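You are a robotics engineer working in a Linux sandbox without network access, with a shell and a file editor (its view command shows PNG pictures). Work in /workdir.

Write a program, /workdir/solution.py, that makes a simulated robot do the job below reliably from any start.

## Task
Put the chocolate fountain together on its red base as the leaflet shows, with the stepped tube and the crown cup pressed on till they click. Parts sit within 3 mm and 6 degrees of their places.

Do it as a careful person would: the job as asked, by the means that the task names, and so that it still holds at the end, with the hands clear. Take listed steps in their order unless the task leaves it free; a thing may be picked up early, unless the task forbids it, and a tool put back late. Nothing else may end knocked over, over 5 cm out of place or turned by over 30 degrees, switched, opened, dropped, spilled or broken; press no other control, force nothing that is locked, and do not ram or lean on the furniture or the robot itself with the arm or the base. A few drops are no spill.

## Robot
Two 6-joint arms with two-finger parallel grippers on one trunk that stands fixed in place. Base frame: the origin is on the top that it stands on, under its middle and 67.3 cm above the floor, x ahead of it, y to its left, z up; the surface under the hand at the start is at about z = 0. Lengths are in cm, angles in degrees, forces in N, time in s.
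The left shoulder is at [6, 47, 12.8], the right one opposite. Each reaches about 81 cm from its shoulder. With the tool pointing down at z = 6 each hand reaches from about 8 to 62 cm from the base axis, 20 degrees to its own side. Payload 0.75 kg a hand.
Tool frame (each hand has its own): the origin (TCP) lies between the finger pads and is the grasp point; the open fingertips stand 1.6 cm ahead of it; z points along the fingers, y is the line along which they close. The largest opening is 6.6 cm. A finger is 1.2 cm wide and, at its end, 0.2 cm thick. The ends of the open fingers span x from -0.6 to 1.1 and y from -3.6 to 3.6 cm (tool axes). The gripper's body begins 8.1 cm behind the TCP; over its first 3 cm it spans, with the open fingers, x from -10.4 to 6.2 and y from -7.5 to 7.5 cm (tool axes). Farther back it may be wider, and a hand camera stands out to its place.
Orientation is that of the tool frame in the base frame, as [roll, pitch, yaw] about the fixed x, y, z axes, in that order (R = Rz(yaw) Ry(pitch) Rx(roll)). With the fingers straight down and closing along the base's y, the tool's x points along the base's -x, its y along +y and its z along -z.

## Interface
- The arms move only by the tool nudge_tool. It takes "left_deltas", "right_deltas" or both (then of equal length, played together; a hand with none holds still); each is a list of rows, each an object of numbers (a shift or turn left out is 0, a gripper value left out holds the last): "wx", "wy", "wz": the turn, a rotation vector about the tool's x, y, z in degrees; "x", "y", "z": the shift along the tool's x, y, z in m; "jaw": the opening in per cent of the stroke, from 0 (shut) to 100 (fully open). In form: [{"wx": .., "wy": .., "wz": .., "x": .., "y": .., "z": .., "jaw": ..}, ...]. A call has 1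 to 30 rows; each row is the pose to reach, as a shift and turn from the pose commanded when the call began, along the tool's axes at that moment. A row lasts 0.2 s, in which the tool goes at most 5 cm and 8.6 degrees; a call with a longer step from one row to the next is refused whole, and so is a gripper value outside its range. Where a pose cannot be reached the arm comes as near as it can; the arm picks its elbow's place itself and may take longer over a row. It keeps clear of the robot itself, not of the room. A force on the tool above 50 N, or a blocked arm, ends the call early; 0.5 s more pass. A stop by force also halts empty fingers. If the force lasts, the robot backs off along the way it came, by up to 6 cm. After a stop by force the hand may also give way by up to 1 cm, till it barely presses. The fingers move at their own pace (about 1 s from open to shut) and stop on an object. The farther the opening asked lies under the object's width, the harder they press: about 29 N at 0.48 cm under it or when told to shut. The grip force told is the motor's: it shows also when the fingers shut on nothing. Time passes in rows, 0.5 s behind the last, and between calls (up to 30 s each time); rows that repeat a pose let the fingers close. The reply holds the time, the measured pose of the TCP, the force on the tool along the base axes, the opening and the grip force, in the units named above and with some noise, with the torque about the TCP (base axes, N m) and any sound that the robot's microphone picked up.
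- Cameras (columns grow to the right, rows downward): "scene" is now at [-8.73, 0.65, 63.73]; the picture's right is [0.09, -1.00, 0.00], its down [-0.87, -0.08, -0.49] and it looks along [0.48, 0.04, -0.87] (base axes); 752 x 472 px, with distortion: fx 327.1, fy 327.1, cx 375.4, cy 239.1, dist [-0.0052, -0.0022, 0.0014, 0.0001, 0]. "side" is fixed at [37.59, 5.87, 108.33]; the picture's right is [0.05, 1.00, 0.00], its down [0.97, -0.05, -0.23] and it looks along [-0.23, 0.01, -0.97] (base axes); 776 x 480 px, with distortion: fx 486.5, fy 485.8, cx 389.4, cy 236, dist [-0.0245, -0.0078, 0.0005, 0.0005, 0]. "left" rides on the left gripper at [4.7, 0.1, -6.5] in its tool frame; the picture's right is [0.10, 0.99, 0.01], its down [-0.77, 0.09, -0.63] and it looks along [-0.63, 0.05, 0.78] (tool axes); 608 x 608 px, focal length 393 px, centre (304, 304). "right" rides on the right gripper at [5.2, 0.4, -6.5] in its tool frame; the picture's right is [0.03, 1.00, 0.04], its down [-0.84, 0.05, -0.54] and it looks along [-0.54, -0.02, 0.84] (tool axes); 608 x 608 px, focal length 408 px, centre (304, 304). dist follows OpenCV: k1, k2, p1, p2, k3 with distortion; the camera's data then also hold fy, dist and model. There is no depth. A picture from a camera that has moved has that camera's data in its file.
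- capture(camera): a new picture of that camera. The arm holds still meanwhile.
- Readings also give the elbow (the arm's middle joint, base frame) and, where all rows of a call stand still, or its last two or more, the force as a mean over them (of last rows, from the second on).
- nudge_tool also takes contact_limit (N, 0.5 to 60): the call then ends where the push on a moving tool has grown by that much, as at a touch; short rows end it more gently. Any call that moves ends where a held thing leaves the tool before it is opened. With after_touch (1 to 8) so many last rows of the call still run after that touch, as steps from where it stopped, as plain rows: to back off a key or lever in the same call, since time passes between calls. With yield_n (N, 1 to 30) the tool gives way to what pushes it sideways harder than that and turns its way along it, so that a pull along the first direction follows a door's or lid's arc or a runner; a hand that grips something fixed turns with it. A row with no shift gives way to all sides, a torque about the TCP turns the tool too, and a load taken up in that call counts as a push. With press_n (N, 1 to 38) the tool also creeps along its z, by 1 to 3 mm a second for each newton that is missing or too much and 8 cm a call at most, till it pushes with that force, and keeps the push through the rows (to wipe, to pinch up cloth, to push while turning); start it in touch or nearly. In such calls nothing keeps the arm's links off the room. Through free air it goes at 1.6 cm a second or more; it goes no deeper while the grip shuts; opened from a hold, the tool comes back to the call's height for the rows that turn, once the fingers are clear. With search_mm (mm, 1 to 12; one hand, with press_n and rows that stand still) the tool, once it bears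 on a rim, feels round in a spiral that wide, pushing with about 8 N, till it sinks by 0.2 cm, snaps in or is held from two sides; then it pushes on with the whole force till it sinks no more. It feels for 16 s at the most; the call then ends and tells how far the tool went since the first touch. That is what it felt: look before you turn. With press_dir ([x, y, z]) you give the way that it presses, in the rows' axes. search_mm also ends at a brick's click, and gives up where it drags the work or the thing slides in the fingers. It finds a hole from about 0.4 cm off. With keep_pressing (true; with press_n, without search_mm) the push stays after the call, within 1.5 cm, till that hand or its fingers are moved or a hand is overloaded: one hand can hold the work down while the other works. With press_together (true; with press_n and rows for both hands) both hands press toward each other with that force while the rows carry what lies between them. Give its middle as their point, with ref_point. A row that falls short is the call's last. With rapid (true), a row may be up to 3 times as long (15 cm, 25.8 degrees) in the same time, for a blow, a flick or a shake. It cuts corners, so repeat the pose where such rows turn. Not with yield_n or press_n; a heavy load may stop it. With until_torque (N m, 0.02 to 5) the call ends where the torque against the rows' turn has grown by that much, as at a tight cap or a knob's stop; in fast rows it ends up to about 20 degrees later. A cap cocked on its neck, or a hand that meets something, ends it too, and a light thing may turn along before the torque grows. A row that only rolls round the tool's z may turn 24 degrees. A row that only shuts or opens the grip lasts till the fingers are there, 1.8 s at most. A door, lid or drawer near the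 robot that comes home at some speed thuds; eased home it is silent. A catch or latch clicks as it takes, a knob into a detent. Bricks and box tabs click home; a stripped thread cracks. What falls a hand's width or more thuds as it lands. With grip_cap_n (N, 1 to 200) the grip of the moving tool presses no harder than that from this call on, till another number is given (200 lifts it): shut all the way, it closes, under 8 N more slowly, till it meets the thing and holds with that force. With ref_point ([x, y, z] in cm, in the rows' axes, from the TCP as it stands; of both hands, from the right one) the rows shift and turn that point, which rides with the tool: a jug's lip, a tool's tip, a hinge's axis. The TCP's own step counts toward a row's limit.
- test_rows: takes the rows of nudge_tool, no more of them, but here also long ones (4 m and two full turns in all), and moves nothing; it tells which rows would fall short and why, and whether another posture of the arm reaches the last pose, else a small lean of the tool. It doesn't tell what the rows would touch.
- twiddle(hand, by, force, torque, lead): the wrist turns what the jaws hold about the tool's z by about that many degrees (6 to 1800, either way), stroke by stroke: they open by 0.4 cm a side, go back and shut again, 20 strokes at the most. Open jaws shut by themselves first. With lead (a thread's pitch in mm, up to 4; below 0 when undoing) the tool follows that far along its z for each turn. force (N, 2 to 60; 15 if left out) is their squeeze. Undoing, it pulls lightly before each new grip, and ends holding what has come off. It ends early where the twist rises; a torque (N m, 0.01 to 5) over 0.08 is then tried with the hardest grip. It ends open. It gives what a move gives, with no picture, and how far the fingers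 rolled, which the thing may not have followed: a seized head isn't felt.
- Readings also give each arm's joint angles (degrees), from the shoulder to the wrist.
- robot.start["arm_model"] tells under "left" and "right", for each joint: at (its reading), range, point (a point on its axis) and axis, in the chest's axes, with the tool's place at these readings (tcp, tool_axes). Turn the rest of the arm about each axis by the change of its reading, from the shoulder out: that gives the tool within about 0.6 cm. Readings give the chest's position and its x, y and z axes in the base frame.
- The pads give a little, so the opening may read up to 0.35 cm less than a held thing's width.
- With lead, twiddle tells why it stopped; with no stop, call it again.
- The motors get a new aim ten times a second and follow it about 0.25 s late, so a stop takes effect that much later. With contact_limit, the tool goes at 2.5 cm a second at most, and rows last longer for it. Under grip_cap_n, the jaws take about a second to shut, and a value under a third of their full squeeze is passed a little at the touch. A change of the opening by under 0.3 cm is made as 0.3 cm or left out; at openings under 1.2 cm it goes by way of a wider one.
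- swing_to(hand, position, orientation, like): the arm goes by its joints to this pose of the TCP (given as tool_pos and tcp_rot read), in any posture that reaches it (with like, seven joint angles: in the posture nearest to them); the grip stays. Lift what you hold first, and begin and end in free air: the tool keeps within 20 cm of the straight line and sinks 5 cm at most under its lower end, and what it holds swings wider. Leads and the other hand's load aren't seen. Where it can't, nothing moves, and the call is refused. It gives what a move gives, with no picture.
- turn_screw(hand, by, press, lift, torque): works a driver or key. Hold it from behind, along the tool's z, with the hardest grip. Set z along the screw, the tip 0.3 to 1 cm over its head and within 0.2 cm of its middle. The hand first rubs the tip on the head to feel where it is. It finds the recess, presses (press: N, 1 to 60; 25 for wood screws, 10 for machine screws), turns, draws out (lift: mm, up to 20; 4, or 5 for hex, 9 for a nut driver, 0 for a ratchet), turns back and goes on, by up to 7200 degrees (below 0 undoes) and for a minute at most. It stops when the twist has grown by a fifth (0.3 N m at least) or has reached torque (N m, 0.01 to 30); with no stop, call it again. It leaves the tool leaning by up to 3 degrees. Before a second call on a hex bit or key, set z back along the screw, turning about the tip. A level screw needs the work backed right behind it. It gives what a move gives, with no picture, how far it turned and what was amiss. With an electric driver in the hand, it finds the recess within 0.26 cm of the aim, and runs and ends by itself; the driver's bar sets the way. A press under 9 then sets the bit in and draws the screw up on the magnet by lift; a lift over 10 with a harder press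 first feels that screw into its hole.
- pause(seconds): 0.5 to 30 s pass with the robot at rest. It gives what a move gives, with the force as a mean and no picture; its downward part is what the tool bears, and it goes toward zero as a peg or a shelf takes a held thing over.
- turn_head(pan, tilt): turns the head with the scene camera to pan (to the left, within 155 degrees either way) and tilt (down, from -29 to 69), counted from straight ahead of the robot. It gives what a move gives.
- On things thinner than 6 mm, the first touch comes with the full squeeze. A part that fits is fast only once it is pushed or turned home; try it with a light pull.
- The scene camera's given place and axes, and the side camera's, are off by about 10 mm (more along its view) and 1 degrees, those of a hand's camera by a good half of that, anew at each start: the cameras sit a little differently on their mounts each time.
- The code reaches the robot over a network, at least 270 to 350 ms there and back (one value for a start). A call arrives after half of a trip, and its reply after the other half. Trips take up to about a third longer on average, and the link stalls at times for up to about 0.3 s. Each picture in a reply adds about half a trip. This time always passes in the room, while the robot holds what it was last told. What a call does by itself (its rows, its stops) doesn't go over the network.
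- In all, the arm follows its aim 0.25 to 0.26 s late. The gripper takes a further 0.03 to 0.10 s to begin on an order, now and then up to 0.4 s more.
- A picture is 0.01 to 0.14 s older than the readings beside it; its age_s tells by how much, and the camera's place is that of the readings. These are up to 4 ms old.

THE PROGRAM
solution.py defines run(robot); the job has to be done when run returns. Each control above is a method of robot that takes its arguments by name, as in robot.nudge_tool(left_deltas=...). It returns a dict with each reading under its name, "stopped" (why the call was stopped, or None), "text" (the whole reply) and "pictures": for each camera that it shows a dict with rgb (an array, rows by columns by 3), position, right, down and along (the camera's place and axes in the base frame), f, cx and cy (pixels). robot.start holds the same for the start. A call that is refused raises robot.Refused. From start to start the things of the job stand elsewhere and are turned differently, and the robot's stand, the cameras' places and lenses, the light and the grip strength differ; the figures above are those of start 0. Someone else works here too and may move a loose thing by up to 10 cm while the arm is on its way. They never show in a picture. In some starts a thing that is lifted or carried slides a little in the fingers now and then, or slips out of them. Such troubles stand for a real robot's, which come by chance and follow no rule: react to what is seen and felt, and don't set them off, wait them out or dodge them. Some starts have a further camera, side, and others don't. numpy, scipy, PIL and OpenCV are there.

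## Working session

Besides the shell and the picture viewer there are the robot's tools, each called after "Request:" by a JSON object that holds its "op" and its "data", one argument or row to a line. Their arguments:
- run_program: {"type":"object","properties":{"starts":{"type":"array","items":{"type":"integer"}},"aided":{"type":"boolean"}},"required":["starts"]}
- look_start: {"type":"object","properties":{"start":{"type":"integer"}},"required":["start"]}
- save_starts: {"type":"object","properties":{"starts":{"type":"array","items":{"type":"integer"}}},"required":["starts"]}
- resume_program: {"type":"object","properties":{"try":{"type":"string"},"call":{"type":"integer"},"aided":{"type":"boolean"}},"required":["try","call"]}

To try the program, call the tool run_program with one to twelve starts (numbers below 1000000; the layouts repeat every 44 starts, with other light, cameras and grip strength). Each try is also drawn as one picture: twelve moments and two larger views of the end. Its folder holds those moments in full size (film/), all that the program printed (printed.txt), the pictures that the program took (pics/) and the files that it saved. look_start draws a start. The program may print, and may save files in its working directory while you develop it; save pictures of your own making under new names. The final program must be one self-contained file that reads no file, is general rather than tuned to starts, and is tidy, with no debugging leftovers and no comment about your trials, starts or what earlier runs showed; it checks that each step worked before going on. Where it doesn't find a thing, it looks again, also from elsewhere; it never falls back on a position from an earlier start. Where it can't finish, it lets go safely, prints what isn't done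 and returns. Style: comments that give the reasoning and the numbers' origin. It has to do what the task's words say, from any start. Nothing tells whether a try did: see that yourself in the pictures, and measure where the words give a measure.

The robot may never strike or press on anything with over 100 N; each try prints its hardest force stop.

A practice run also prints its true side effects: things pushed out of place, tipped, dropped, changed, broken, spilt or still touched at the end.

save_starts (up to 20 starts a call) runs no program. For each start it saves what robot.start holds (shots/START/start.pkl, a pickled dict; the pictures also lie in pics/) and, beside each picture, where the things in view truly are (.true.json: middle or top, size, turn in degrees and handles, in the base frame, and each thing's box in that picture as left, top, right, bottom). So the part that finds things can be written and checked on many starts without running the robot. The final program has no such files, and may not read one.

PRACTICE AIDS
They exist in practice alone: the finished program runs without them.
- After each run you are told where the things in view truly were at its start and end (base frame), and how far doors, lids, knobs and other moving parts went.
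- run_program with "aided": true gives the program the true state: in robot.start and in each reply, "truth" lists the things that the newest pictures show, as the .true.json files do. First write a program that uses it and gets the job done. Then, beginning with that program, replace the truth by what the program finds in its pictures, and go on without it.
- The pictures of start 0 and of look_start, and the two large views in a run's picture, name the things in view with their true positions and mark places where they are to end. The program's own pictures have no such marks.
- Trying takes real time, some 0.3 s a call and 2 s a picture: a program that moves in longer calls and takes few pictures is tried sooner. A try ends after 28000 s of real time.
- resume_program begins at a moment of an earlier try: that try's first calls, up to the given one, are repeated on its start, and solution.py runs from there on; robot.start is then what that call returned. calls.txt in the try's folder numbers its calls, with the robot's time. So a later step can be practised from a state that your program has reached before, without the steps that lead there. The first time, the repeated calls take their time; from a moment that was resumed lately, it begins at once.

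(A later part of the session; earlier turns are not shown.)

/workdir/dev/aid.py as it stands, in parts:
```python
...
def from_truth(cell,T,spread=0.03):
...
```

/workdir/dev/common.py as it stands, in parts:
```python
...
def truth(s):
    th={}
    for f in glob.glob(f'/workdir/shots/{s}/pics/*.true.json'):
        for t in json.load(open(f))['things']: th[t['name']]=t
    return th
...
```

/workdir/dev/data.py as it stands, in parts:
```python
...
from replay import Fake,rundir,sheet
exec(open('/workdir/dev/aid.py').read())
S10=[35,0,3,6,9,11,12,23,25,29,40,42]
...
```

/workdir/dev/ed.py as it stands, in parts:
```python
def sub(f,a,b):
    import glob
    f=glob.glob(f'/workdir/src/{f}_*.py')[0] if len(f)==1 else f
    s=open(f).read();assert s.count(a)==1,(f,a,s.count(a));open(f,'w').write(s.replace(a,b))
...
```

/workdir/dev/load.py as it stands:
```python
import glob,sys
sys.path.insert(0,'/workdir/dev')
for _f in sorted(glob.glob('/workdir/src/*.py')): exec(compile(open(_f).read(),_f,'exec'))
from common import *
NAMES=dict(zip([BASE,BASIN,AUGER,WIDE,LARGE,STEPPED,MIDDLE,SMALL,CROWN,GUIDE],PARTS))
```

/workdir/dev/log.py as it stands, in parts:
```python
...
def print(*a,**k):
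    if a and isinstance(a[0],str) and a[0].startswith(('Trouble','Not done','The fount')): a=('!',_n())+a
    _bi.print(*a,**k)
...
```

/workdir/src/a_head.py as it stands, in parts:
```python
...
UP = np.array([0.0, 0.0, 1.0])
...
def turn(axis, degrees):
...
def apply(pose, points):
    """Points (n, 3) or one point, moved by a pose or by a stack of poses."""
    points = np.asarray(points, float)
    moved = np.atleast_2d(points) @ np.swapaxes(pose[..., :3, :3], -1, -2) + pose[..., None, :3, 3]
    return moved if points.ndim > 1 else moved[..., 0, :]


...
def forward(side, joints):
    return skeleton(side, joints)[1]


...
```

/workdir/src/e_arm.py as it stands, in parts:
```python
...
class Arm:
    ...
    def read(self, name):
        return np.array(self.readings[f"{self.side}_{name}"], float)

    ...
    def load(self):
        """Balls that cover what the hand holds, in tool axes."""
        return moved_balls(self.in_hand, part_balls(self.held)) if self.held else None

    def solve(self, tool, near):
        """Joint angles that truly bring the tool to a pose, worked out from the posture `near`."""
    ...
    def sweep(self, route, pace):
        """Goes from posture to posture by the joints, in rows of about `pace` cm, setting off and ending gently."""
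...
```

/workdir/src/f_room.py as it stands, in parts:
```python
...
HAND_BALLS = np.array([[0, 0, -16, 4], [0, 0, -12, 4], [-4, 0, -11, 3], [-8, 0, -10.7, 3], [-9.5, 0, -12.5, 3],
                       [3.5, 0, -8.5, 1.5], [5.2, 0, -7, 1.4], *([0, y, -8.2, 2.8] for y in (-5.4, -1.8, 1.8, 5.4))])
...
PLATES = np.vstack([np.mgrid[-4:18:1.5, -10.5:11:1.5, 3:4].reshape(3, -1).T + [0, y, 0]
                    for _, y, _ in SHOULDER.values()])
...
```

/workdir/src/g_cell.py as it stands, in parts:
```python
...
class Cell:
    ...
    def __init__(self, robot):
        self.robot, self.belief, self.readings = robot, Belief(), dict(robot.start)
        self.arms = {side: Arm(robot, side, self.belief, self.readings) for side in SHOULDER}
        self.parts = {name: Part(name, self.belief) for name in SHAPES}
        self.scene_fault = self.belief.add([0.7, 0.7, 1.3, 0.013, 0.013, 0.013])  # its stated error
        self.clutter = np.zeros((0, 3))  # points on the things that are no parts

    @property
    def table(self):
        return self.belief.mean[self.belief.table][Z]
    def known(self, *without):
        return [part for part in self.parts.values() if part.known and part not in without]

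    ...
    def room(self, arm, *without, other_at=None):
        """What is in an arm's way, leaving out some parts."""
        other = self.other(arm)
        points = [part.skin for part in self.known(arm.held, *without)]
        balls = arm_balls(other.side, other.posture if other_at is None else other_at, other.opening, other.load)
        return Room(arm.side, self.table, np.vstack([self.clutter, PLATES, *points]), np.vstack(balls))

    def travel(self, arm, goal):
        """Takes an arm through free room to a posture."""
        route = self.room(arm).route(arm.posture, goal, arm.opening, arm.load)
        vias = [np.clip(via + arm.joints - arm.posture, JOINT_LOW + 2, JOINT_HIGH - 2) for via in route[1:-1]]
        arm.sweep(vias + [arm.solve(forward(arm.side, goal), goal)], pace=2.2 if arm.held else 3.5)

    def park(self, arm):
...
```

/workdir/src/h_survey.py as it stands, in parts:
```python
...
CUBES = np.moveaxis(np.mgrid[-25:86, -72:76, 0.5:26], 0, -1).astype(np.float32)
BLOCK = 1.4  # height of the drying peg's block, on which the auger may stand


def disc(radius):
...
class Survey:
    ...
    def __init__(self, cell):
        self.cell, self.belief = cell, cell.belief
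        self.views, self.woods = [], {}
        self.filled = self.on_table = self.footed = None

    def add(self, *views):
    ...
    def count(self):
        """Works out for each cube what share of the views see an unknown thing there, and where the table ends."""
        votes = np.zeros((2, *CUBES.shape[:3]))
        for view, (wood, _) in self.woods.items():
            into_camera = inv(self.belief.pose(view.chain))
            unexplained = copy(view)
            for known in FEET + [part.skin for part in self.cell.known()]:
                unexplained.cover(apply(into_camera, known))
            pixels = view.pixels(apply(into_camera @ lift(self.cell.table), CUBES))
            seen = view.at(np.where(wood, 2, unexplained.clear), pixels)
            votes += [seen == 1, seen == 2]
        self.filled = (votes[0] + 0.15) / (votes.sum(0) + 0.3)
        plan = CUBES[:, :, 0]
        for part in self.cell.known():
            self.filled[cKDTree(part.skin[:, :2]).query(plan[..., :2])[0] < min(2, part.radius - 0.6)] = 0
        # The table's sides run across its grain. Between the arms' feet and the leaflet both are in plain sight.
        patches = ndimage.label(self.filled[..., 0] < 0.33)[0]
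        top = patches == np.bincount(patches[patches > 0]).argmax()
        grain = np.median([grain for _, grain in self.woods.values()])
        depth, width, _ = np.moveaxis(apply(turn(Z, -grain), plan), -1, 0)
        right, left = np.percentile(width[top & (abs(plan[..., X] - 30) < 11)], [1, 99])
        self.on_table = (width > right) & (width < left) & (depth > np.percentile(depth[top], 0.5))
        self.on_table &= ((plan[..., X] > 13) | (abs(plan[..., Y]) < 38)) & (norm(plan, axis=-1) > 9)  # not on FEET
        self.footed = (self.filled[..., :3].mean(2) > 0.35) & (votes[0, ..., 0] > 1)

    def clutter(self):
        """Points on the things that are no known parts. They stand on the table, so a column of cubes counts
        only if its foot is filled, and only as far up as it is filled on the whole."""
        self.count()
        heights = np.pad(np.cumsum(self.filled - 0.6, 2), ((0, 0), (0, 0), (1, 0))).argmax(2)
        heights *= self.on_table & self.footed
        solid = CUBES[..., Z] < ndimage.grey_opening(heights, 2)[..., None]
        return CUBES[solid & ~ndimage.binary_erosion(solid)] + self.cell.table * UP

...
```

```bash
cd /workdir && cat dev/wall3.py dev/aid.py dev/dry.py dev/ed.py; python3 dev/wall3.py
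```

```text
from load import *
g={0:3,15:-11,12:12,16:-9,18:12,17:-10,2:3,19:7,28:10,20:-15,35:-13,21:-1,7:4,23:-8,8:0,24:0,1:4,11:-12,26:-12,25:-8,3:-13,27:-9,38:-13,29:6,4:-15,42:6,30:-12,43:4,9:1,31:-15,5:-15,32:29,6:0,33:13,10:-3,34:10,13:1,14:-12,36:2,22:-3,37:-3,39:-13,40:4,41:2}
import pickle;pickle.dump(g,open('dev/grain.pkl','wb'));out=[]
for s in range(44):
    T=truth(s);R=turn(Z,-g[s]);d=lambda t:apply(R,t['centre'])[0]
    from common import PARTS
    Dp=max(d(T[p])+T[p]['size'][0]/2 for p in PARTS if p in T);L=T.get('leaflet')
    lo=max((lambda b:(b[...,0]+b[...,3]).max())(moved_balls(R,np.concatenate(arm_balls(k,v,6.6),-2).reshape(-1,4))) for k,v in LOOKOUTS.items())
    out.append(f"{s}: p{Dp:.0f} e{d(L)+11 if L else 0:.0f} look{lo:.0f}")
print(' | '.join(out))
for q in LOOKOUTS['left']:
    b=np.vstack(arm_balls('left',q,6.6));print(q,(b[:,0]+b[:,3]).max().round(),(np.vstack(arm_balls('left',q,6.6)[2])[:,2]).min().round())
NAMES=dict(zip([BASE,BASIN,AUGER,WIDE,LARGE,STEPPED,MIDDLE,SMALL,CROWN,GUIDE],['fountain base','steel basin','auger','wide tower tube','large tier','stepped tower tube','middle tier','small tier','crown cup','auger guide']))
def true_pose(t):
    return shift(t['centre'])@turn(Z,t['yaw'])@turn(Y,t['tilt'])@lift(-t['size'][2]/2)
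def from_truth(cell,T,spread=0.03):
    b=cell.belief;have=[n for n in NAMES if NAMES[n] in T]
    b.renew(b.size,[.004,.004]);b.renew(b.table,[0,0,.03,0,0,0])
    b.mean[b.size]=sum(T[NAMES[n]]['size'][0] for n in have)/sum(2*SHAPES[n].radius for n in have),sum(T[NAMES[n]]['size'][2] for n in have)/sum(SHAPES[n].height for n in have)
    b.mean[b.table][2]=z=np.mean([T[NAMES[n]]['foot_top_z'][0] for n in have if n not in(AUGER,STEPPED)])
    for n in have: cell.parts[n].put(None,lift(-z)@true_pose(T[NAMES[n]]),[spread,spread,.03,.003,.003,.03 if n==AUGER else 0])
    pts=[]
    for n,t in T.items():
        if n not in NAMES.values() and n!='drying peg':
            g=np.stack(np.meshgrid(*[np.linspace(-d/2,d/2,int(d/1.5)+2) for d in t['size']]),-1).reshape(-1,3)
            pts.append(apply(shift(t['centre'])@turn(Z,t['yaw']),g))
    if pts: cell.clutter=np.vstack(pts)
"""dry run with perfect kinematics and stubbed vision"""
from load import *
exec(open('dev/aid.py').read())
import time,traceback
class Bot:
    class Refused(Exception): pass
    def __init__(s,st): s.start=st;s.rows=0;s.n=0
Arm.friction=lambda s,j:(np.zeros(6),np.full(6,1e-6))
def send(s,aims,opening=None,**o):
    s.robot.n+=1;s.robot.rows+=len(aims)
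    new=aims[-1].copy()
    if s.held and opening is None:
        old=s.joints;s.joints=new
        if s.held.skin[:,Z].min()<J.table-.05: new=old
    s.aim=new.copy();s.joints=new.copy()
    if opening is not None: s.readings[s.side+'_opening']=opening or W[0]-.1
Arm.send=send
Arm.press_home=lambda s,p:setattr(s,'heard_snap',True)
Cell.look=lambda s,c:None
Cell.measure=lambda s,v,*p:list(p)
Cell.track=lambda *a:True
Cell.choose=lambda *a:None
Scout.track_tower=lambda *a:True
W=[0];out=[]
nm=Planner.next_move
def next_move(s,*a):
    m=nm(s,*a);W[0]=m.grip.width;out.append(f'| {m.arm.side[0]}{m.grip.slope} {m.ease:.2f}'+('' if m.spot is None else ' RELAY'));return m
Planner.next_move=next_move
ac=Cell.aim_camera
def aim(s,arm,room,t,d,sl,lk):
    r=ac(s,arm,room,t,d,sl,lk);p=s.belief.pose(arm.camera_chain())[:3,3]
    (not r or norm(p-t)>27 or lk(p[None])[0]<.9) and out.append(f'({norm(p-t):.0f} {np.degrees(np.arcsin((p-t)[2]/norm(p-t))):.0f} {float(lk(p[None])[0]):.1f})' if r else '(NOVIEW)');return r
Cell.aim_camera=aim
for s in map(int,sys.argv[1:]):
    J=Job(Bot(start(s)));from_truth(J,truth(s));out.clear();t0=time.time()
    for a in J.arms.values(): a.joints=PARKED.copy();a.aim=PARKED.copy()
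    try: list(J.close_looks(apply(J.parts[BASE].pose,10*UP),16,80))
    except Trouble as t: out.append(f'!!{t}'[:16])
    for n in SEATS:
        p=J.parts[n]
        for k in range(3):
            if p.known and not J.is_home(p):
                try: J.attempt(p)
                except Trouble as t: out.append(f'!!{t}'[:16])
        if not J.is_home(p): out.append('| ?' if not p.known else 'FAIL');p.put(*J.over_seat(p),np.zeros(6))
    print(s,*out,J.robot.n,J.robot.rows,round(time.time()-t0),flush=True)
def sub(f,a,b):
    import glob
    f=glob.glob(f'/workdir/src/{f}_*.py')[0] if len(f)==1 else f
    s=open(f).read();assert s.count(a)==1,(f,a,s.count(a));open(f,'w').write(s.replace(a,b))
def between(f,a,b,new):
    import glob
    f=glob.glob(f'/workdir/src/{f}_*.py')[0] if len(f)==1 else f
    s=open(f).read();assert s.count(a)==1,(f,a,s.count(a));i=s.index(a);k=s.index(b,i) if b else len(s);open(f,'w').write(s[:i]+new+s[k:])
0: p48 e57 look60 | 1: p64 e68 look61 | 2: p71 e70 look60 | 3: p55 e63 look68 | 4: p56 e0 look69 | 5: p61 e72 look69 | 6: p53 e63 look58 | 7: p63 e0 look61 | 8: p59 e75 look58 | 9: p65 e0 look59 | 10: p53 e74 look61 | 11: p62 e75 look67 | 12: p63 e69 look66 | 13: p45 e62 look59 | 14: p63 e73 look67 | 15: p63 e68 look67 | 16: p58 e67 look65 | 17: p72 e0 look66 | 18: p55 e71 look66 | 19: p60 e72 look63 | 20: p58 e72 look69 | 21: p61 e63 look59 | 22: p42 e55 look61 | 23: p61 e75 look65 | 24: p54 e64 look58 | 25: p66 e0 look65 | 26: p57 e71 look67 | 27: p54 e61 look65 | 28: p55 e0 look65 | 29: p54 e76 look62 | 30: p43 e64 look67 | 31: p63 e70 look69 | 32: p51 e62 look74 | 33: p47 e70 look67 | 34: p55 e64 look65 | 35: p55 e74 look68 | 36: p60 e76 look59 | 37: p52 e73 look61 | 38: p53 e67 look68 | 39: p46 e60 look68 | 40: p58 e63 look61 | 41: p48 e67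 look59 | 42: p58 e69 look62 | 43: p54 e70 look61
[  0.   8. -30.   0.  72. 165.] 58.0 37.0
[-32.   8. -30.   0.  72. 165.] 51.0 37.0
[-65.   8. -30.   0.  72. 165.] 32.0 37.0
[-95. -22. -15.   0.  72. 165.] 12.0 49.0
[-60. -22. -15.   0.  72. 165.] 27.0 49.0
[-25. -22. -15.   0.  72. 165.] 39.0 49.0
[ 10. -22. -15.   0.  72. 165.] 42.0 49.0
```

View /workdir/v/m.png

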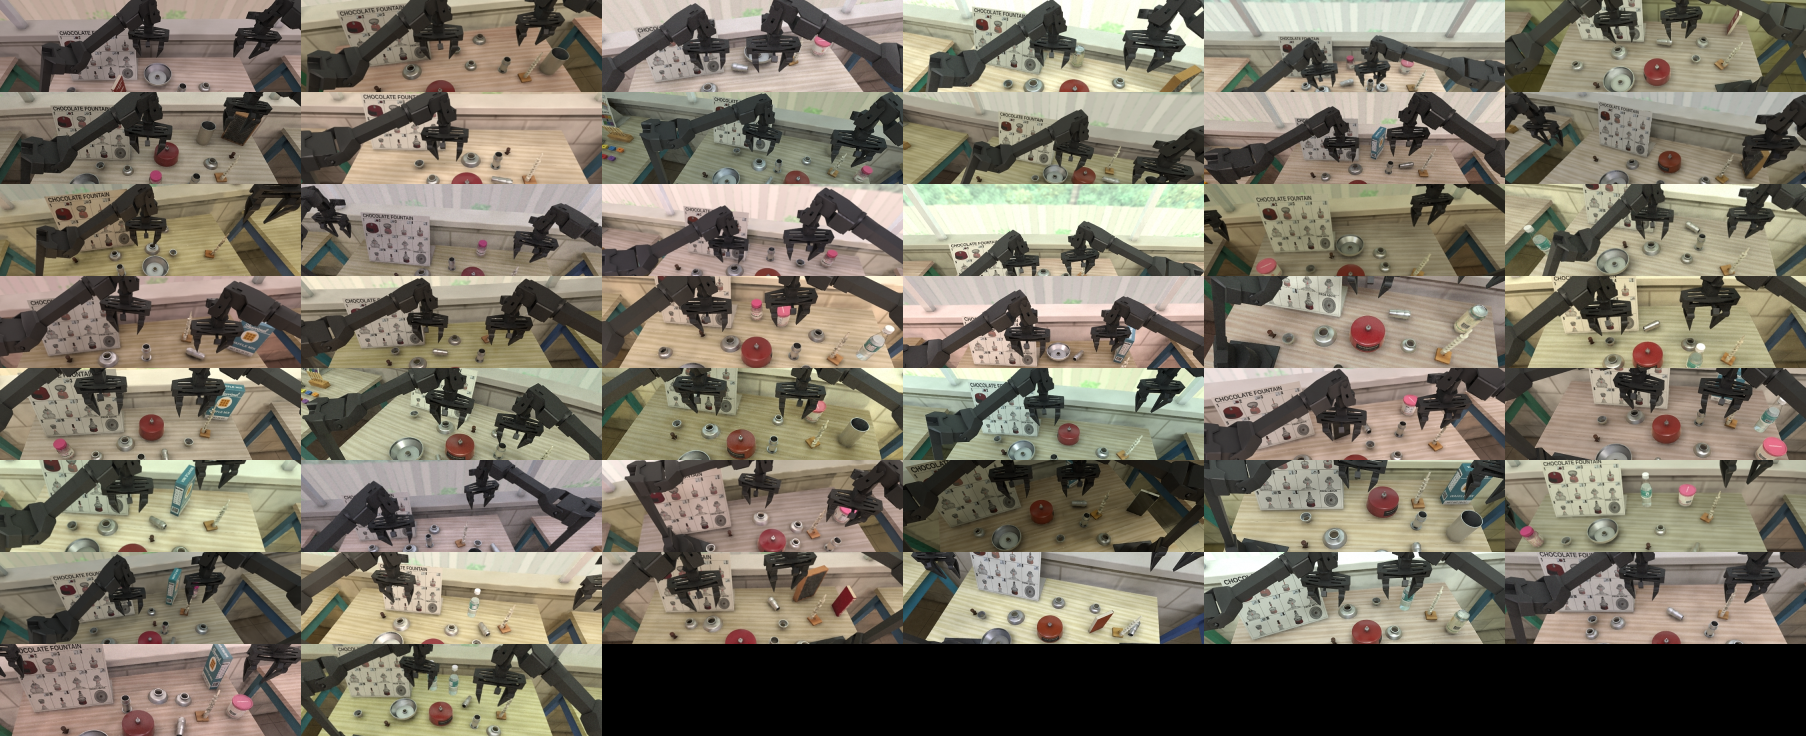

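```bash
cd /workdir/dev && cat > /tmp/e1.py <<'EOF'
import sys; sys.path.insert(0,'/workdir/dev')
from ed import *
sub('g','''        self.clutter = np.zeros((0, 3))  # points on the things that are no parts
''','''        self.clutter = np.zeros((0, 3))  # points on the things that are no parts
        self.bumps = []  # points where a hand was stopped on its way
        self.depth = 0.0  # how far out the table is known to go
''')
sub('g','''np.vstack([self.clutter, PLATES, *points]), np.vstack(balls))''','''np.vstack([self.clutter, PLATES, *self.bumps, *points]), np.vstack(balls))''')
sub('g','''        arm.sweep(vias + [arm.solve(forward(arm.side, goal), goal)], pace=2.2 if arm.held else 3.5)
''','''        end, held = arm.solve(forward(arm.side, goal), goal), arm.held
        try:
            arm.sweep(vias + [end], pace=2.2 if held else 3.5)
        except Trouble:
            if arm.held is held:  # nothing has slipped, so something unseen is in the way
                self.bumps.append(apply(arm.pose, HAND_BALLS[:, :3]))
            raise
''')
sub('h','''        self.filled = self.on_table = self.footed = None
''','''        self.filled = self.depth = self.on_table = self.footed = None
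''')
sub('h','''        depth, width, _ = np.moveaxis(apply(turn(Z, -grain), plan), -1, 0)''','''        self.depth, width, _ = np.moveaxis(apply(turn(Z, -grain), plan), -1, 0)''')
sub('h','''(depth > np.percentile(depth[top], 0.5))''','''(self.depth > np.percentile(self.depth[top], 0.5))''')
sub('h','''        self.footed = (self.filled[..., :3].mean(2) > 0.35) & (votes[0, ..., 0] > 1)
''','''        self.footed = (self.filled[..., :3].mean(2) > 0.35) & (votes[0, ..., 0] > 1)
        # The wall behind the table is of much the same wood, so only the parts on it prove how deep the table is.
        for part in self.cell.known():
            self.cell.depth = max(self.cell.depth, apply(turn(Z, -grain), part.skin)[:, X].max())
''')
sub('h','''        heights *= self.on_table & self.footed
''','''        heights *= self.on_table & self.footed
        heights = np.maximum(heights, SILL_HEIGHT * (self.depth > self.cell.depth + SILL_GAP))
''')
sub('h','''BLOCK = 1.4  # height of the drying peg's block, on which the auger may stand
''','''BLOCK = 1.4  # height of the drying peg's block, on which the auger may stand
SILL_HEIGHT, SILL_GAP = 21, 6  # of the wall behind the table, and the least room between it and a part
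''')
sub('/workdir/dev/aid.py','''    if pts: cell.clutter''','''    if grain is not None:
        far=max(apply(turn(Z,-grain),p.skin)[:,0].max() for p in cell.known())
        solid=(apply(turn(Z,-grain),CUBES)[...,0]>far+SILL_GAP)&(CUBES[...,2]<SILL_HEIGHT)
        pts.append(CUBES[solid&~ndimage.binary_erosion(solid)]+z*UP)
    if pts: cell.clutter''')
sub('/workdir/dev/aid.py','spread=0.03):','spread=0.03,grain=None):')
sub('/workdir/dev/dry.py','from_truth(J,truth(s))',"from_truth(J,truth(s),grain=__import__('pickle').load(open('dev/grain.pkl','rb'))[s] if not os.environ.get('NOWALL') else None)")
sub('/workdir/dev/dry.py','import time,traceback','import time,traceback,os')
EOF
python3 /tmp/e1.py && cd .. && dev/build.sh dev/log.py dev/harness.py && cat dev/par.sh dev/load.py | head -30; dev/par.sh dev/dry.py $(seq 0 43) > /tmp/dry_wall.txt 2>&1; NOWALL=1 dev/par.sh dev/dry.py $(seq 0 43) > /tmp/dry_nowall.txt 2>&1
python3 - <<'EOF'
import re
def rd(f):
    d={}
    for l in open(f):
        m=re.match(r'(\d+) ',l)
        if m: d[int(m[1])]=l.strip()
        else: print(l.strip()[:150])
    return d
a,b=rd('/tmp/dry_nowall.txt'),rd('/tmp/dry_wall.txt')
for s in sorted(b):
    f=lambda l:(l.count('RELAY'),min(map(float,re.findall(r'[lr]-?\d+ (\d\.\d+)',l))),l.count('FAIL'),l.count('!!'),l.count('NOVIEW'))
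    if f(a[s])!=f(b[s]): print(s,f(a[s]),f(b[s]))
EOF
```

```text
#!/bin/bash
# par.sh script args...: splits args over two processes
export OMP_NUM_THREADS=1 OPENBLAS_NUM_THREADS=1
s=$1;shift;n=$(( ($#+1)/2 ))
python3 $s "${@:1:$n}" > /tmp/a.txt 2>&1 & python3 $s "${@:$((n+1))}" > /tmp/b.txt 2>&1; wait; cat /tmp/a.txt /tmp/b.txt
import glob,sys
sys.path.insert(0,'/workdir/dev')
for _f in sorted(glob.glob('/workdir/src/*.py')): exec(compile(open(_f).read(),_f,'exec'))
from common import *
NAMES=dict(zip([BASE,BASIN,AUGER,WIDE,LARGE,STEPPED,MIDDLE,SMALL,CROWN,GUIDE],PARTS))
21 (0, 0.55, 0, 0, 0) (0, 0.5, 0, 0, 0)
22 (0, 0.57, 0, 0, 0) (0, 0.34, 0, 0, 0)
25 (1, 0.15, 0, 0, 0) (2, 0.15, 0, 0, 0)
30 (0, 0.57, 0, 0, 0) (0, 0.32, 0, 0, 0)
37 (0, 0.54, 0, 0, 0) (0, 0.27, 0, 0, 0)
39 (0, 0.57, 0, 0, 0) (0, 0.53, 0, 0, 0)
```

```bash
cd /workdir && ls runs | tail -12; cat dev/calls.py; d=$(ls -d runs/*start187); grep -n "Trouble\|left the tool" $d/printed.txt | head; grep -n -i "left the tool" $d/log.txt | cut -c1-200 | head; cat dev/log.py | head -70
```

```text
024_start166
024_start168
025_start154
025_start169
025_start171
025_start172
025_start173
025_start176
025_start185
025_start187
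025_start188
025_start209
"""calls.py RUN.START a b [-t]"""
import sys,pickle,numpy as np
from replay import rundir
c=pickle.load(open(rundir(sys.argv[1])+'/calls.pkl','rb'))
for i in range(int(sys.argv[2]),min(int(sys.argv[3])+1,len(c))):
    n,k,r=c[i]
    if n=='nudge_tool':
        s='left' if 'left_deltas' in k else 'right';rows=k[s+'_deltas']
        if isinstance(r,str): print(i,s,'REFUSED',r);continue
        q=(np.delete(r[s+'_joint angles'],2)-[0,0,90,0,0,0])*([-1,1,1,-1,1,-1] if s=='left' else 1)
        print(i,s[0],len(rows),r['clock'],q.round(1).tolist(),r[s+'_tool_pos'],r[s+'_wrist_force'],r[s+'_opening'],r['stopped'] or '',r.get('heard',''),{a:b for a,b in k.items() if 'deltas' not in a} or '',{a:b for a,b in r.items() if a not in c[0][2] and 'mean force' not in a and 'allow' not in a and a not in('heard','truth')} or '')
        if '-t' in sys.argv: print(r['text'][:300])
    else: print(i,n,k)
1:! 681 Trouble: the left arm stopped short: stopped in row 2 (left hand): the held thing left the tool; the commanded pose is now the measured one.
2:! 711 Trouble: the left arm stopped short: stopped in row 2 (left hand): the held thing left the tool; the commanded pose is now the measured one.
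3:! 741 Trouble: the left arm stopped short: stopped in row 2 (left hand): the held thing left the tool; the commanded pose is now the measured one.
4:! 774 Trouble: the left arm stopped short: stopped in row 2 (left hand): the held thing left the tool; the commanded pose is now the measured one.
5:! 803 Trouble: the left arm stopped short: stopped in row 2 (left hand): the held thing left the tool; the commanded pose is now the measured one.
496:! 647 Trouble: the left arm stopped short: stopped in row 2 (left hand): the held thing left the tool; the commanded pose is now the measured one.
515:! 681 Trouble: the left arm stopped short: stopped in row 2 (left hand): the held thing left the tool; the commanded pose is now the measured one.
534:! 711 Trouble: the left arm stopped short: stopped in row 2 (left hand): the held thing left the tool; the commanded pose is now the measured one.
553:! 741 Trouble: the left arm stopped short: stopped in row 2 (left hand): the held thing left the tool; the commanded pose is now the measured one.
572:! 774 Trouble: the left arm stopped short: stopped in row 2 (left hand): the held thing left the tool; the commanded pose is now the measured one.
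591:! 803 Trouble: the left arm stopped short: stopped in row 2 (left hand): the held thing left the tool; the commanded pose is now the measured one.


# ---- development logging
np.set_printoptions(precision=2,suppress=True,linewidth=200)
import time as _time, builtins as _bi
_J=[None]
def _n(): return len(_J[0].robot.calls)-1
def print(*a,**k):
    if a and isinstance(a[0],str) and a[0].startswith(('Trouble','Not done','The fount')): a=('!',_n())+a
    _bi.print(*a,**k)
def _wrap(cls,name,before=None,after=None):
    f=getattr(cls,name)
    def g(s,*a,**k):
        if before: before(s,*a,**k)
        r=f(s,*a,**k)
        if after: after(s,r,*a,**k)
        return r
    setattr(cls,name,g)
_S=[];_quiet=[0]
def _flush():
    if _S: print('   #',*_S);_S.clear()
def P(*a): _flush();print(*a)
def _q(d):
    def f(*a,**k): _quiet[0]=d
    return f
def _st(d): return f"{d.offset} lean {lean(inv(d.cell.belief.pose(d.place))@d.part.pose):.1f} F {d.arm.read('wrist_force')}"
def _fit(f,r,*a):
    if f.score is not None and not _quiet[0]: _S.append(f'{f.part.name[:4] if f.part.name!=GUIDE else "guid"} {f.score:.2f}')
def _look(s,r,c,*a):
    _flush()
    if not _quiet[0]: _S.append(f'{_n()} {c[0]}')
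def _parts(s,*a):
    _quiet[0]=0;P('surveyed',_n(),'size',s.belief.mean[s.belief.size],'table',round(s.table,2),'cpu',round(_time.process_time()))
    for p in s.known(): P('   ',p.name,apply(p.pose,UP*p.height/2),round(lean(p.pose)),'tower' if p.support else '',_err(p))
_wrap(Cell,'__init__',after=lambda s,r,*a:_J.__setitem__(0,s))
_wrap(Fit,'__init__',after=_fit)
_wrap(Cell,'look',after=_look)
_wrap(Scout,'survey',_q(1),_parts)
_wrap(Survey,'find',after=lambda s,r,p,m,h:P('  find',p.name,_n(),m,p.known,np.array(r[:3]).round().tolist()) if m!=SURE or not p.known else 0)
_wrap(Scout,'find_pin',after=lambda s,r:P('pin',round(bearing(s.parts[BASE].pose[:3,X])%90)))
_wrap(Planner,'next_move',after=lambda s,m,*a:P('==',s.part.name,_n(),m.arm.side,m.grip.slope,f'ease {m.ease:.2f}',m.hover.round(),'' if m.spot is None else f'RELAY {m.spot[:3,3]}','cpu',round(_time.process_time())))
_wrap(Arm,'set_jaws',after=lambda s,r,o,**k:P(' gripped',_n(),s.opening,s.read('grasp_force')) if o==0 else 0)
_wrap(Job,'pick',after=lambda s,r,m:P(' picked',round(m.grip.width,2),s.belief.mean[m.grip.part.block]*[1,1,1,57,57,57],_err(m.grip.part)))
_wrap(Job,'bring',after=lambda s,r,a,*x:P(' brought',_n(),a.posture.round()))
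_wrap(Cell,'aim_camera',after=lambda s,r,a,room,t,*x:P(' aimed',a.side,r,a.posture.round(),(s.belief.pose(a.camera_chain())[:3,3]-t).round()))
_wrap(Descent,'observe',after=lambda d,r:P(' seen' if r else ' UNSEEN',_st(d),'hand',d.cell.belief.mean[d.part.block][:5]*[1,1,1,57,57],_err(d.part)))
_D=[None]
_wrap(Descent,'sink',lambda d,*a,**k:_D.__setitem__(0,d),lambda d,r,g,*a,**k:(_D.__setitem__(0,None),P(' sunk' if d.height<=g else ' STALL',_n(),round(g,2),_st(d))))
_wrap(Arm,'glide',after=lambda s,r,*a:P('    down',_st(_D[0])) if _D[0] and _D[0].part is s.held else 0)
_wrap(Arm,'press_home',after=lambda s,r,p:P(' pressed','RIM' if p is HEEL else '',_n(),s.heard_snap,(inv(_J[0].seat(s.held))@s.held.pose)[:3,3] if s.held else s.pose[:3,3],s.read('wrist_force'),s.opening))
_wrap(Job,'inspect',after=lambda s,r,p:P(' released',p.name,(inv(s.seat(p))@p.pose)[:3,3],f'lean {lean(p.pose):.1f}','HOME' if s.is_home(p) else 'NOT HOME',_err(p)))
_TN=dict(zip(SHAPES,['fountain base','steel basin','auger','wide tower tube','large tier','stepped tower tube','middle tier','small tier','crown cup','auger guide']))
def _err(p):
    T=_J[0].robot.truth;t,b=T.get(_TN[p.name]),T.get('fountain base');B=_J[0].parts[BASE]
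    if not(t and b and p.known): return ''
    return f" ERR {apply(p.pose,UP*p.height/2)-t['centre']-apply(B.pose,UP*B.height/2)+b['centre']} t{t['tilt']}"+(f" yaw {(bearing(p.pose[:3,X])-t['yaw']+180)%360-180:.0f} key {(t['yaw']-b['yaw']+45)%90-45:.0f}" if p.keyed else '')
_OV={};_SNAP={}
def _ov(f,r,*a):
    if f.score is not None and not _quiet[0]: _OV.setdefault(_n(),[]).append((f.part.name,f.score,f.good,f.pixels.astype(np.float32),f.belief.relative(f.part.chain(),f.view.chain,f.mean)[0],np.diag(f.belief.stretch(f.mean)),f.points.astype(np.float32),f.belief.pose(f.view.chain,f.mean)))
_wrap(Fit,'__init__',after=_ov)
def _snap(s,p,*a):
    import copy as c
    _SNAP.setdefault(_n(),c.deepcopy(dict(part=p.name,mean=s.belief.mean,cov=s.belief.cov,clutter=s.clutter,clicked=[q.name for q in s.clicked],readings={k:v for k,v in s.readings.items() if k!='pictures'},
        arms={k:dict(joints=a.joints,aim=a.aim,stick=a.stick,mount=a.mount) for k,a in s.arms.items()},
        parts={k:(q.support and q.support.name,dict(anchor=q.anchor,tail=q.tail,lean=q.lean)) for k,q in s.parts.items()})))
_wrap(Job,'locate',_snap)
```

```bash
cd /workdir && sed -n 486,516p runs/025_start187/log.txt | cut -c1-170; sed -n 588,618p runs/025_start187/log.txt | grep -v '#' | cut -c1-170; cd dev; python3 calls.py 025.187 638 651 | cut -c1-200;  python3 calls.py 025.187 824 850 | cut -c1-200; for s in 22 25 30 37; do grep "^$s " /tmp/dry_nowall.txt /tmp/dry_wall.txt -h; done
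```

```text
   # 634 r basi 0.79 midd 0.60 smal 0.66 crow 0.70 crow 0.77
 seen [-0.   -0.    1.56] lean 0.1 F [-2.2  2.5 -1.4] hand [ 0.05  0.    0.1  -0.09 -0.15] 
    down [-0.09 -0.14  0.94] lean 0.1 F [ 4.  -4.9  0.8]
    down [0.02 0.   0.54] lean 0.2 F [ 5.2 -6.3  1.2]
    down [-0.05 -0.03  0.2 ] lean 0.1 F [ 4.8 -4.   2.3]
    down [ 0.   -0.08  0.19] lean 0.4 F [ 4.6 -4.6  1.7]
 sunk 638 0.2 [ 0.   -0.08  0.19] lean 0.4 F [ 4.6 -4.6  1.7]
   # 639 l smal 0.76 crow 0.80 crow 0.80
   # 640 r basi 0.81 midd 0.56 smal 0.69 crow 0.63 crow 0.65
 seen [ 0.02 -0.01  0.16] lean 0.5 F [ 4.6 -4.6  1.7] hand [ 0.05  0.    0.11 -0.14 -0.17] 
! 647 Trouble: the left arm stopped short: stopped in row 2 (left hand): the held thing left the tool; the commanded pose is now the measured one.
   # 650 l smal 0.65 crow 0.85 crow 0.87
   # 651 r basi 0.80 midd 0.49 smal 0.47 crow 0.46 crow 0.68
 released crown cup [-0.04  0.02  0.21] lean 0.4 NOT HOME 
== crown cup 651 left 35 ease 0.78 [-38.  18. -20. -14.  38.  17.]  cpu 89
   # 655 l smal 0.62 crow 0.73
   # 658 l crow 0.76 crow 0.77
   # 664 l crow 0.78 crow 0.78
 gripped 665 4.93 33.0
   # 666 l crow 0.75
 picked 5.17 [ 0.06  0.    0.19 -0.49  0.05  0.  ] 
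 aimed right True [ 39.  25. -39.  15.  63. -23.] [-10. -16.   7.]
   # 669 r midd 0.60 smal 0.51
   # 670 l smal 0.63 crow 0.74 crow 0.74
   # 671 r midd 0.61 smal 0.59 crow 0.68 crow 0.68
 seen [-0.05  0.09  0.11] lean 0.3 F [ 5.4 -5.4  1.1] hand [ 0.05  0.    0.2  -0.48 -0.11] 
   # 672 l smal 0.66 crow 0.74 crow 0.74
   # 673 r midd 0.59 smal 0.61 crow 0.68 crow 0.69
 seen [-0.06  0.09  0.12] lean 0.4 F [ 5.4 -5.4  1.1] hand [ 0.05  0.    0.2  -0.48 -0.14] 
! 681 Trouble: the left arm stopped short: stopped in row 2 (left hand): the held thing left the tool; the commanded pose is now the measured one.
   # 684 l smal 0.68 crow 0.69 crow 0.82
 seen [-0.05 -0.06  0.17] lean 0.4 F [-3.5  3.3  0.5] hand [ 0.01 -0.   -0.07 -0.2   0.21] 
! 803 Trouble: the left arm stopped short: stopped in row 2 (left hand): the held thing left the tool; the commanded pose is now the measured one.
 released crown cup [-0.02  0.03  0.17] lean 0.3 NOT HOME 
== crown cup 807 left 35 ease 0.78 [-38.  18. -20. -15.  38.  18.]  cpu 97
 gripped 817 5.02 32.9
 picked 5.17 [-0.04  0.   -0.08 -0.36 -0.    0.  ] 
 aimed right True [ 39.  25. -39.  16.  62. -23.] [-10. -16.   7.]
 seen [-0.04 -0.01  0.18] lean 0.3 F [-2.1  2.8 -0.6] hand [-0.04 -0.   -0.08 -0.37  0.01] 
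 seen [-0.05 -0.01  0.18] lean 0.3 F [-2.1  2.8 -0.6] hand [-0.03  0.   -0.09 -0.37  0.01] 
 pressed  835 False [55.64  3.41 21.89] [-1.3  0.1 -2. ] 3.85
 released crown cup [-0.05  0.    0.18] lean 0.1 NOT HOME 
 released crown cup [-0.05  0.03  0.16] lean 0.2 NOT HOME 
638 l 1 1103.1 [-45.8, 29.9, -30.8, 25.7, 41.1, -29.0] [55.64, 4.08, 24.63] [4.6, -4.6, 1.7] 5.08    
639 capture {'camera': 'left'}
640 capture {'camera': 'right'}
641 l 1 1105.5 [-45.8, 30.0, -30.8, 25.7, 41.2, -29.0] [55.63, 4.1, 24.64] [-1.1, 0.6, 0.5] 5.08    
642 l 2 1106.8 [-45.8, 29.9, -30.8, 25.8, 41.1, -29.0] [55.64, 4.1, 24.64] [-2.6, 2.6, 3.2] 5.08    
643 l 2 1108.0 [-45.8, 29.9, -30.7, 25.8, 41.0, -28.9] [55.64, 4.09, 24.63] [0.5, -1.0, 9.6] 5.08    
644 l 2 1109.2 [-45.8, 29.7, -30.1, 26.0, 40.4, -29.1] [55.62, 4.11, 24.62] [-1.0, 0.5, 13.1] 5.08    
645 l 2 1110.5 [-45.8, 29.8, -30.2, 26.0, 40.6, -29.3] [55.62, 4.1, 24.54] [-1.8, 1.8, 15.7] 5.08    
646 l 2 1111.7 [-45.7, 30.0, -30.2, 25.4, 40.7, -28.4] [55.62, 4.11, 24.18] [-2.7, 3.1, 18.3] 5.06    
647 l 2 1113.6 [-45.9, 31.6, -29.3, 25.3, 41.2, -28.3] [55.51, 4.03, 21.55] [-1.0, 0.0, 3.5] 3.94 stopped in row 2 (left hand): the held thing left the tool; the commanded pose is now the measured one
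648 l 1 1115.0 [-45.9, 31.6, -29.3, 25.3, 41.2, -28.3] [55.51, 4.03, 21.56] [0.6, 0.2, -0.7] 6.55    
649 l 7 1117.3 [-47.4, 21.3, -19.0, 26.6, 42.2, -30.3] [51.5, 6.33, 24.86] [3.6, -4.5, 1.7] 6.55    
650 capture {'camera': 'left'}
651 capture {'camera': 'right'}
824 capture {'camera': 'left'}
825 capture {'camera': 'right'}
826 l 1 1362.0 [-39.0, 29.1, -29.8, -9.8, 38.3, 15.3] [55.64, 4.02, 24.47] [2.1, -2.5, 0.5] 5.02    
827 l 2 1363.4 [-39.0, 29.1, -29.8, -10.0, 38.6, 15.4] [55.59, 4.03, 24.43] [1.7, -0.2, 0.0] 5.02    
828 l 2 1364.6 [-39.1, 29.1, -29.7, -9.6, 38.2, 14.9] [55.63, 4.02, 24.42] [1.9, -1.0, 4.3] 5.0    
829 l 2 1365.9 [-39.1, 29.1, -29.7, -9.5, 38.3, 14.8] [55.63, 4.03, 24.41] [1.7, -0.9, 9.5] 5.0    
830 l 2 1367.1 [-39.1, 29.1, -29.6, -9.4, 38.3, 14.8] [55.6, 4.04, 24.33] [2.2, -1.1, 12.5] 4.99    
831 l 2 1368.4 [-39.1, 29.1, -29.4, -9.4, 38.1, 14.9] [55.6, 4.08, 24.2] [1.6, -1.0, 17.3] 4.93    
832 l 2 1369.7 [-39.1, 29.1, -29.4, -9.4, 38.2, 14.9] [55.6, 4.08, 24.2] [0.2, -0.8, 19.6] 4.93    
833 l 2 1370.9 [-39.0, 29.2, -29.3, -9.7, 38.4, 15.3] [55.58, 4.1, 23.92] [-1.8, 0.1, 21.1] 4.99    
834 l 2 1372.2 [-39.0, 30.9, -28.5, -9.5, 39.1, 15.3] [55.55, 4.18, 21.07] [-2.1, 1.5, 19.9] 3.85    
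835 l 2 1373.4 [-39.0, 31.0, -28.8, -9.5, 39.4, 15.3] [55.56, 4.12, 21.26] [-1.3, 0.1, -2.0] 3.85    
836 l 1 1374.9 [-39.0, 31.0, -28.8, -9.9, 38.9, 15.7] [55.61, 4.01, 21.45] [5.4, -3.7, 1.3] 6.55    
837 l 7 1377.1 [-39.0, 32.2, -42.7, -6.7, 51.2, 11.5] [55.85, 4.24, 27.5] [-5.0, 4.5, -2.8] 6.55    
838 l 1 1378.6 [-39.0, 32.5, -43.2, -6.0, 51.6, 10.9] [56.01, 4.35, 27.52] [-5.4, 4.4, -2.3] 3.56    
839 capture {'camera': 'left'}
840 capture {'camera': 'right'}
841 l 1 1381.0 [-39.0, 33.3, -43.5, -7.2, 51.4, 11.9] [56.01, 3.92, 26.92] [-4.8, 4.3, -1.6] 3.56    
842 capture {'camera': 'left'}
843 capture {'camera': 'right'}
844 l 1 1383.3 [-39.1, 33.4, -42.3, -7.1, 50.3, 12.1] [56.07, 3.83, 26.15] [6.7, -4.1, 1.9] 3.56    
845 l 1 1384.3 [-39.1, 32.9, -41.5, -7.2, 50.2, 12.1] [55.88, 3.97, 26.16] [6.1, -5.0, 1.9] 3.56    
846 l 1 1385.3 [-39.1, 33.0, -42.8, -7.3, 50.7, 12.0] [55.96, 3.87, 26.81] [-5.6, 3.8, -2.7] 3.56    
847 l 1 1386.5 [-39.1, 33.2, -42.2, -6.8, 50.3, 11.7] [56.09, 3.93, 26.28] [-2.7, 2.1, -1.2] 3.56    
848 l 1 1387.6 [-39.1, 33.3, -42.7, -7.0, 51.0, 12.0] [56.0, 3.92, 26.37] [-0.4, 0.8, -2.1] 3.56    
849 capture {'camera': 'left'}
850 capture {'camera': 'right'}
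22 | l105 0.66 | r45 0.77 | l32 0.68 | l32 0.75 | r12 0.64 | l36 0.76 | r40 0.74 | l60 0.69 | l50 0.57 257 1967 10
22 | l105 0.66 | r45 0.77 | l32 0.68 | l32 0.75 | r5 0.34 | l36 0.76 | r40 0.74 | l60 0.69 | l50 0.57 257 1968 12
25 | l105 0.72 (32 55 1.3) | r5 0.48 | l32 0.77 | l32 0.75 | l5 0.15 | l36 0.75 | r40 0.30 RELAY | l40 0.74 | l60 0.79 | l60 0.20 282 1943 12
25 | l105 0.72 (32 55 1.3) | r5 0.48 | l32 0.77 | l32 0.75 | l-30 0.15 RELAY | l18 0.67 | l36 0.75 | r40 0.30 RELAY | l40 0.74 | l60 0.79 | l60 0.20 302 2009 14
30 | l105 0.75 (32 67 1.3) | r45 0.71 | r32 0.71 | l32 0.72 | r5 0.57 | r36 0.74 | r40 0.72 | l60 0.74 | r50 0.69 257 1682 9
30 | l105 0.75 (32 67 1.3) | r45 0.71 | r32 0.71 | l32 0.72 | r5 0.32 | r36 0.74 | r40 0.72 | l60 0.74 | r50 0.67 257 1678 10
37 | l105 0.76 (32 55 1.3) | r45 0.70 | l32 0.65 | l32 0.69 | r5 0.55 | l36 0.74 | l48 0.54 | r42 0.60 | l50 0.64 261 1752 4
37 | l105 0.76 (32 55 1.3) | r45 0.70 | l32 0.65 | l32 0.69 | r5 0.27 | l36 0.74 | l48 0.54 | r42 0.60 | l50 0.64 261 1749 5
```

```bash
cd /workdir && cat > dev/presses.py <<'EOF'
import glob,re,pickle,sys
for d in sorted(glob.glob('/workdir/runs/02[3-9]_start*')):
    try: L=open(d+'/log.txt').read().split('\n');c=pickle.load(open(d+'/calls.pkl','rb'))
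    except Exception: continue
    out=[]
    for l in L:
        m=re.match(r'== (\w+) \D*\d+ (\w+) (-?\d+)',l)
        if m: part,side,sl=m[1],m[2],m[3]
        m=re.match(r' pressed (RIM)? (\d+) (\w+)',l)
        if m:
            n=int(m[2])-1;k=n
            while len(c[k][1].get(side+'_deltas',[]))==2: k-=1
            z=lambda i:c[i][2][side+'_tool_pos'][2];f=lambda i:c[i][2][side+'_wrist_force'][2]
            out.append(f"{part[0]}{sl}{'R' if m[1] else ''}:{m[3][0]} n{n-k}"+(f" F{f(n-1):.0f} d{z(k)-z(n-1):.2f}/{z(k)-z(n):.2f}" if n>k else ''))
    print(d[-3:],' | '.join(out))
EOF
python3 dev/presses.py; grep -n "== wide" -A9 runs/025_start173/log.txt | cut -c1-170 | head -50; grep surveyed runs/025_start173/log.txt
```

```text
137 s5:T n8 F25 d0.08/0.16 | c60:T n3 F5 d0.02/0.12
138 s5:T n7 F24 d0.00/0.10 | c35:T n2 F2 d0.06/0.20
142 s25:T n7 F22 d0.05/0.16 | c50:T n6 F18 d0.02/0.12
145 s12:T n5 F16 d-0.01/0.11 | c60:T n4 F12 d0.01/0.11
146 s12:T n8 F27 d0.06/0.15 | c60:T n2 F4 d0.01/0.11
147 s5:T n7 F23 d0.08/0.17 | c60:T n7 F25 d0.05/0.14
148 s18:T n5 F19 d0.05/0.14 | c60:T n7 F26 d0.05/0.13
149 s32:T n6 F20 d0.03/0.12 | c60:T n7 F23 d0.06/0.15
151 s5:T n4 F10 d0.05/0.16 | c50:T n7 F23 d0.07/0.15
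152 s25:T n4 F13 d0.05/0.13 | c60:T n5 F17 d0.07/0.18
153 s18:T n6 F20 d0.06/0.16 | c60:F n6 F18 d0.31/2.52 | c60R:T n8 F24 d0.63/0.76
t43 s25:T n4 F12 d0.06/0.14 | c60:T n3 F5 d0.01/0.11
155 s5:T n8 F25 d0.04/0.71 | c50:T n4 F12 d0.09/0.20
156 s25:T n4 F12 d0.02/0.10 | c50:T n6 F19 d0.19/3.49
158 s5:T n4 F10 d0.02/0.12 | c60:T n3 F6 d0.04/0.11
159 s25:T n6 F21 d-0.01/0.11 | c35:T n6 F20 d0.03/0.11
161 s25:T n7 F24 d0.02/0.14 | c60:T n7 F25 d0.06/0.16
162 s5:T n3 F7 d0.04/0.17 | c60:T n2 F1 d0.01/0.13
163 s25:T n8 F22 d0.43/0.92 | c60:T n5 F14 d0.17/0.25
164 s25:T n6 F22 d0.03/0.13 | c70:T n2 F1 d0.02/0.13
165 s18:T n4 F13 d0.04/0.14 | c50:T n6 F18 d0.03/0.12
166 s25:T n6 F21 d0.10/0.27 | c42:T n1 F0 d0.00/0.08
168 s32:T n7 F24 d0.04/0.16 | c60:T n5 F16 d0.04/0.17
154 s12:T n8 F26 d0.02/0.10 | c60:T n7 F26 d0.09/0.18
169 s5:T n6 F21 d0.05/0.19 | c42:T n7 F26 d0.27/0.41
171 
172 s5:T n2 F5 d0.01/0.11 | c60:T n3 F9 d0.05/0.14
173 s25:T n3 F7 d0.02/0.12 | c60:T n5 F19 d0.12/0.23
176 s5:T n5 F11 d0.40/0.88 | c60:T n3 F5 d0.01/0.14
185 s25:T n3 F9 d0.03/0.12
187 s5:T n6 F21 d0.16/0.25 | c35:F n8 F21 d0.55/3.40 | c35R:T n7 F24 d0.04/0.16
188 s25:T n3 F8 d0.01/0.06 | c60:T n6 F18 d0.06/0.13
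209 s18:T n5 F14 d0.47/0.72 | c50:F n4 F12 d0.07/1.88 | c50R:T n7 F23 d0.56/0.67
107:== wide tube 165 right 32 ease 0.72 [ 73.  19.  17. -51.  88. 132.]  cpu 53
108-   # 170 r wide 0.69
109-   # 172 r wide 0.68 wide 0.68
110-   # 174 r wide 0.73 wide 0.74
111- gripped 175 4.06 33.1
112-! 175 Trouble: the fingers closed to 4.06 cm, which does not fit the wide tube.
113-  find stepped tube 221 0.45 False [[45.0, -5.0, 1.0], [47.0, -32.0, 1.0], [72.0, 5.0, 4.0]]
114- aimed right True [ 30.   9.   5.  44.  52. 108.] [-2. -9. 25.]
115- aimed left True [ -42.   19.   -5.  -40.   38. -117.] [-3.  9. 26.]
116-  find stepped tube 228 0.3 True [[46.0, -5.0, 1.0], [47.0, -32.0, 1.0], [71.0, 5.0, 4.0]]
--
128:== wide tube 228 right 32 ease 0.70 [   5.   20.   15.   50.   89. -132.]  cpu 75
129-   # 232 r base 0.43 basi 0.60 auge 0.54 wide 0.75
130-   # 234 r wide 0.76 wide 0.78
131-   # 237 r wide 0.75 wide 0.76
132- gripped 238 4.06 32.7
133-! 238 Trouble: the fingers closed to 4.06 cm, which does not fit the wide tube.
134-  find stepped tube 283 0.45 False [[45.0, -5.0, 1.0], [47.0, -32.0, 1.0], [72.0, 5.0, 4.0]]
135- aimed right True [ 30.   9.   6.  44.  51. 108.] [-2. -9. 25.]
136- aimed left True [ -42.   18.   -4.  -40.   37. -117.] [-3.  9. 26.]
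137-  find stepped tube 290 0.3 True [[46.0, -5.0, 1.0], [47.0, -32.0, 1.0], [48.0, 24.0, 5.0]]
--
149:== wide tube 290 right 25 ease 0.58 [  69.  -13.   68. -110.   46.  143.]  cpu 97
150-   # 294 r wide 0.69
151-   # 296 r wide 0.76 wide 0.76
152-   # 299 r wide 0.79 wide 0.80
153- gripped 300 3.49 33.1
154-   # 301 r wide 0.84
155-   # 303 r wide 0.81 wide 0.81
156- picked 3.55 [ 0.15 -0.    0.13 -0.14 -0.35  0.  ] 
157- brought 305 [ 86.  -2.  -1. -57.  58.  69.]
158- aimed left True [-81. -11.  51. 140.  36.  37.] [-8. 13. 13.]
surveyed 55 size [0.89 0.95] table -0.25 cpu 46
surveyed 228 size [0.89 0.94] table -0.34 cpu 75
surveyed 290 size [0.89 0.94] table -0.32 cpu 97
```

```bash
cd /workdir && ls runs/025_start173 runs/025_start173/film | head -40; cat dev/harness.py; cat dev/build.sh
```

```text
runs/025_start173:
calls.pkl
calls.txt
extra.pkl
film
film.png
log.txt
pics
printed.txt
solution.py

runs/025_start173/film:
00_0s.png
01_46s.png
02_108s.png
03_189s.png
04_271s.png
05_422s.png
06_511s.png
07_685s.png
08_804s.png
09_942s.png
10_1162s.png
11_1329s.png


# ---- development harness: records every call for offline replay
import pickle as _pk, time as _tm, traceback as _tb
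class _Rec:
    def __init__(s,robot):
        s._r=robot;s.start=robot.start;s.Refused=robot.Refused;s.calls=[('start',{},s._slim(robot.start))];s.truth={t['name']:t for t in robot.start.get('truth',[])}
    def _slim(s,r):
        r=dict(r)
        if 'pictures' in r: r['pictures']={c:{**p,'rgb':(p['rgb'].shape,int(p['rgb'].astype(np.int64).sum()))} for c,p in r['pictures'].items()}
        return r
    def __getattr__(s,n):
        def f(**k):
            try: r=getattr(s._r,n)(**k)
            except s.Refused as e:
                s.calls.append((n,k,str(e)));raise
            s.truth.update({t['name']:t for t in r.get('truth') or []})
            s.calls.append((n,k,s._slim(r)));return r
        return f
_run=run
def run(robot):
    import sys
    rec=_Rec(robot);t=_tm.time();c=_tm.process_time();out=sys.stdout;sys.stdout=open('log.txt','w')
    try: _run(rec)
    except Exception: print(_tb.format_exc());print('! CRASH',_tb.format_exc().splitlines()[-1])
    finally:
        sys.stdout.close();sys.stdout=out
        print(*[l for l in open('log.txt') if l[0]=='!'][-6:],sep='',end='')
        _pk.dump(rec.calls,open('calls.pkl','wb'));_pk.dump((_OV,_SNAP),open('extra.pkl','wb'));print('real',round(_tm.time()-t),'cpu',round(_tm.process_time()-c))
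#!/bin/bash
# usage: build.sh [extra files appended after src]
cd /workdir; cat src/*.py "$@" > solution.py; python3 -m py_compile solution.py
```

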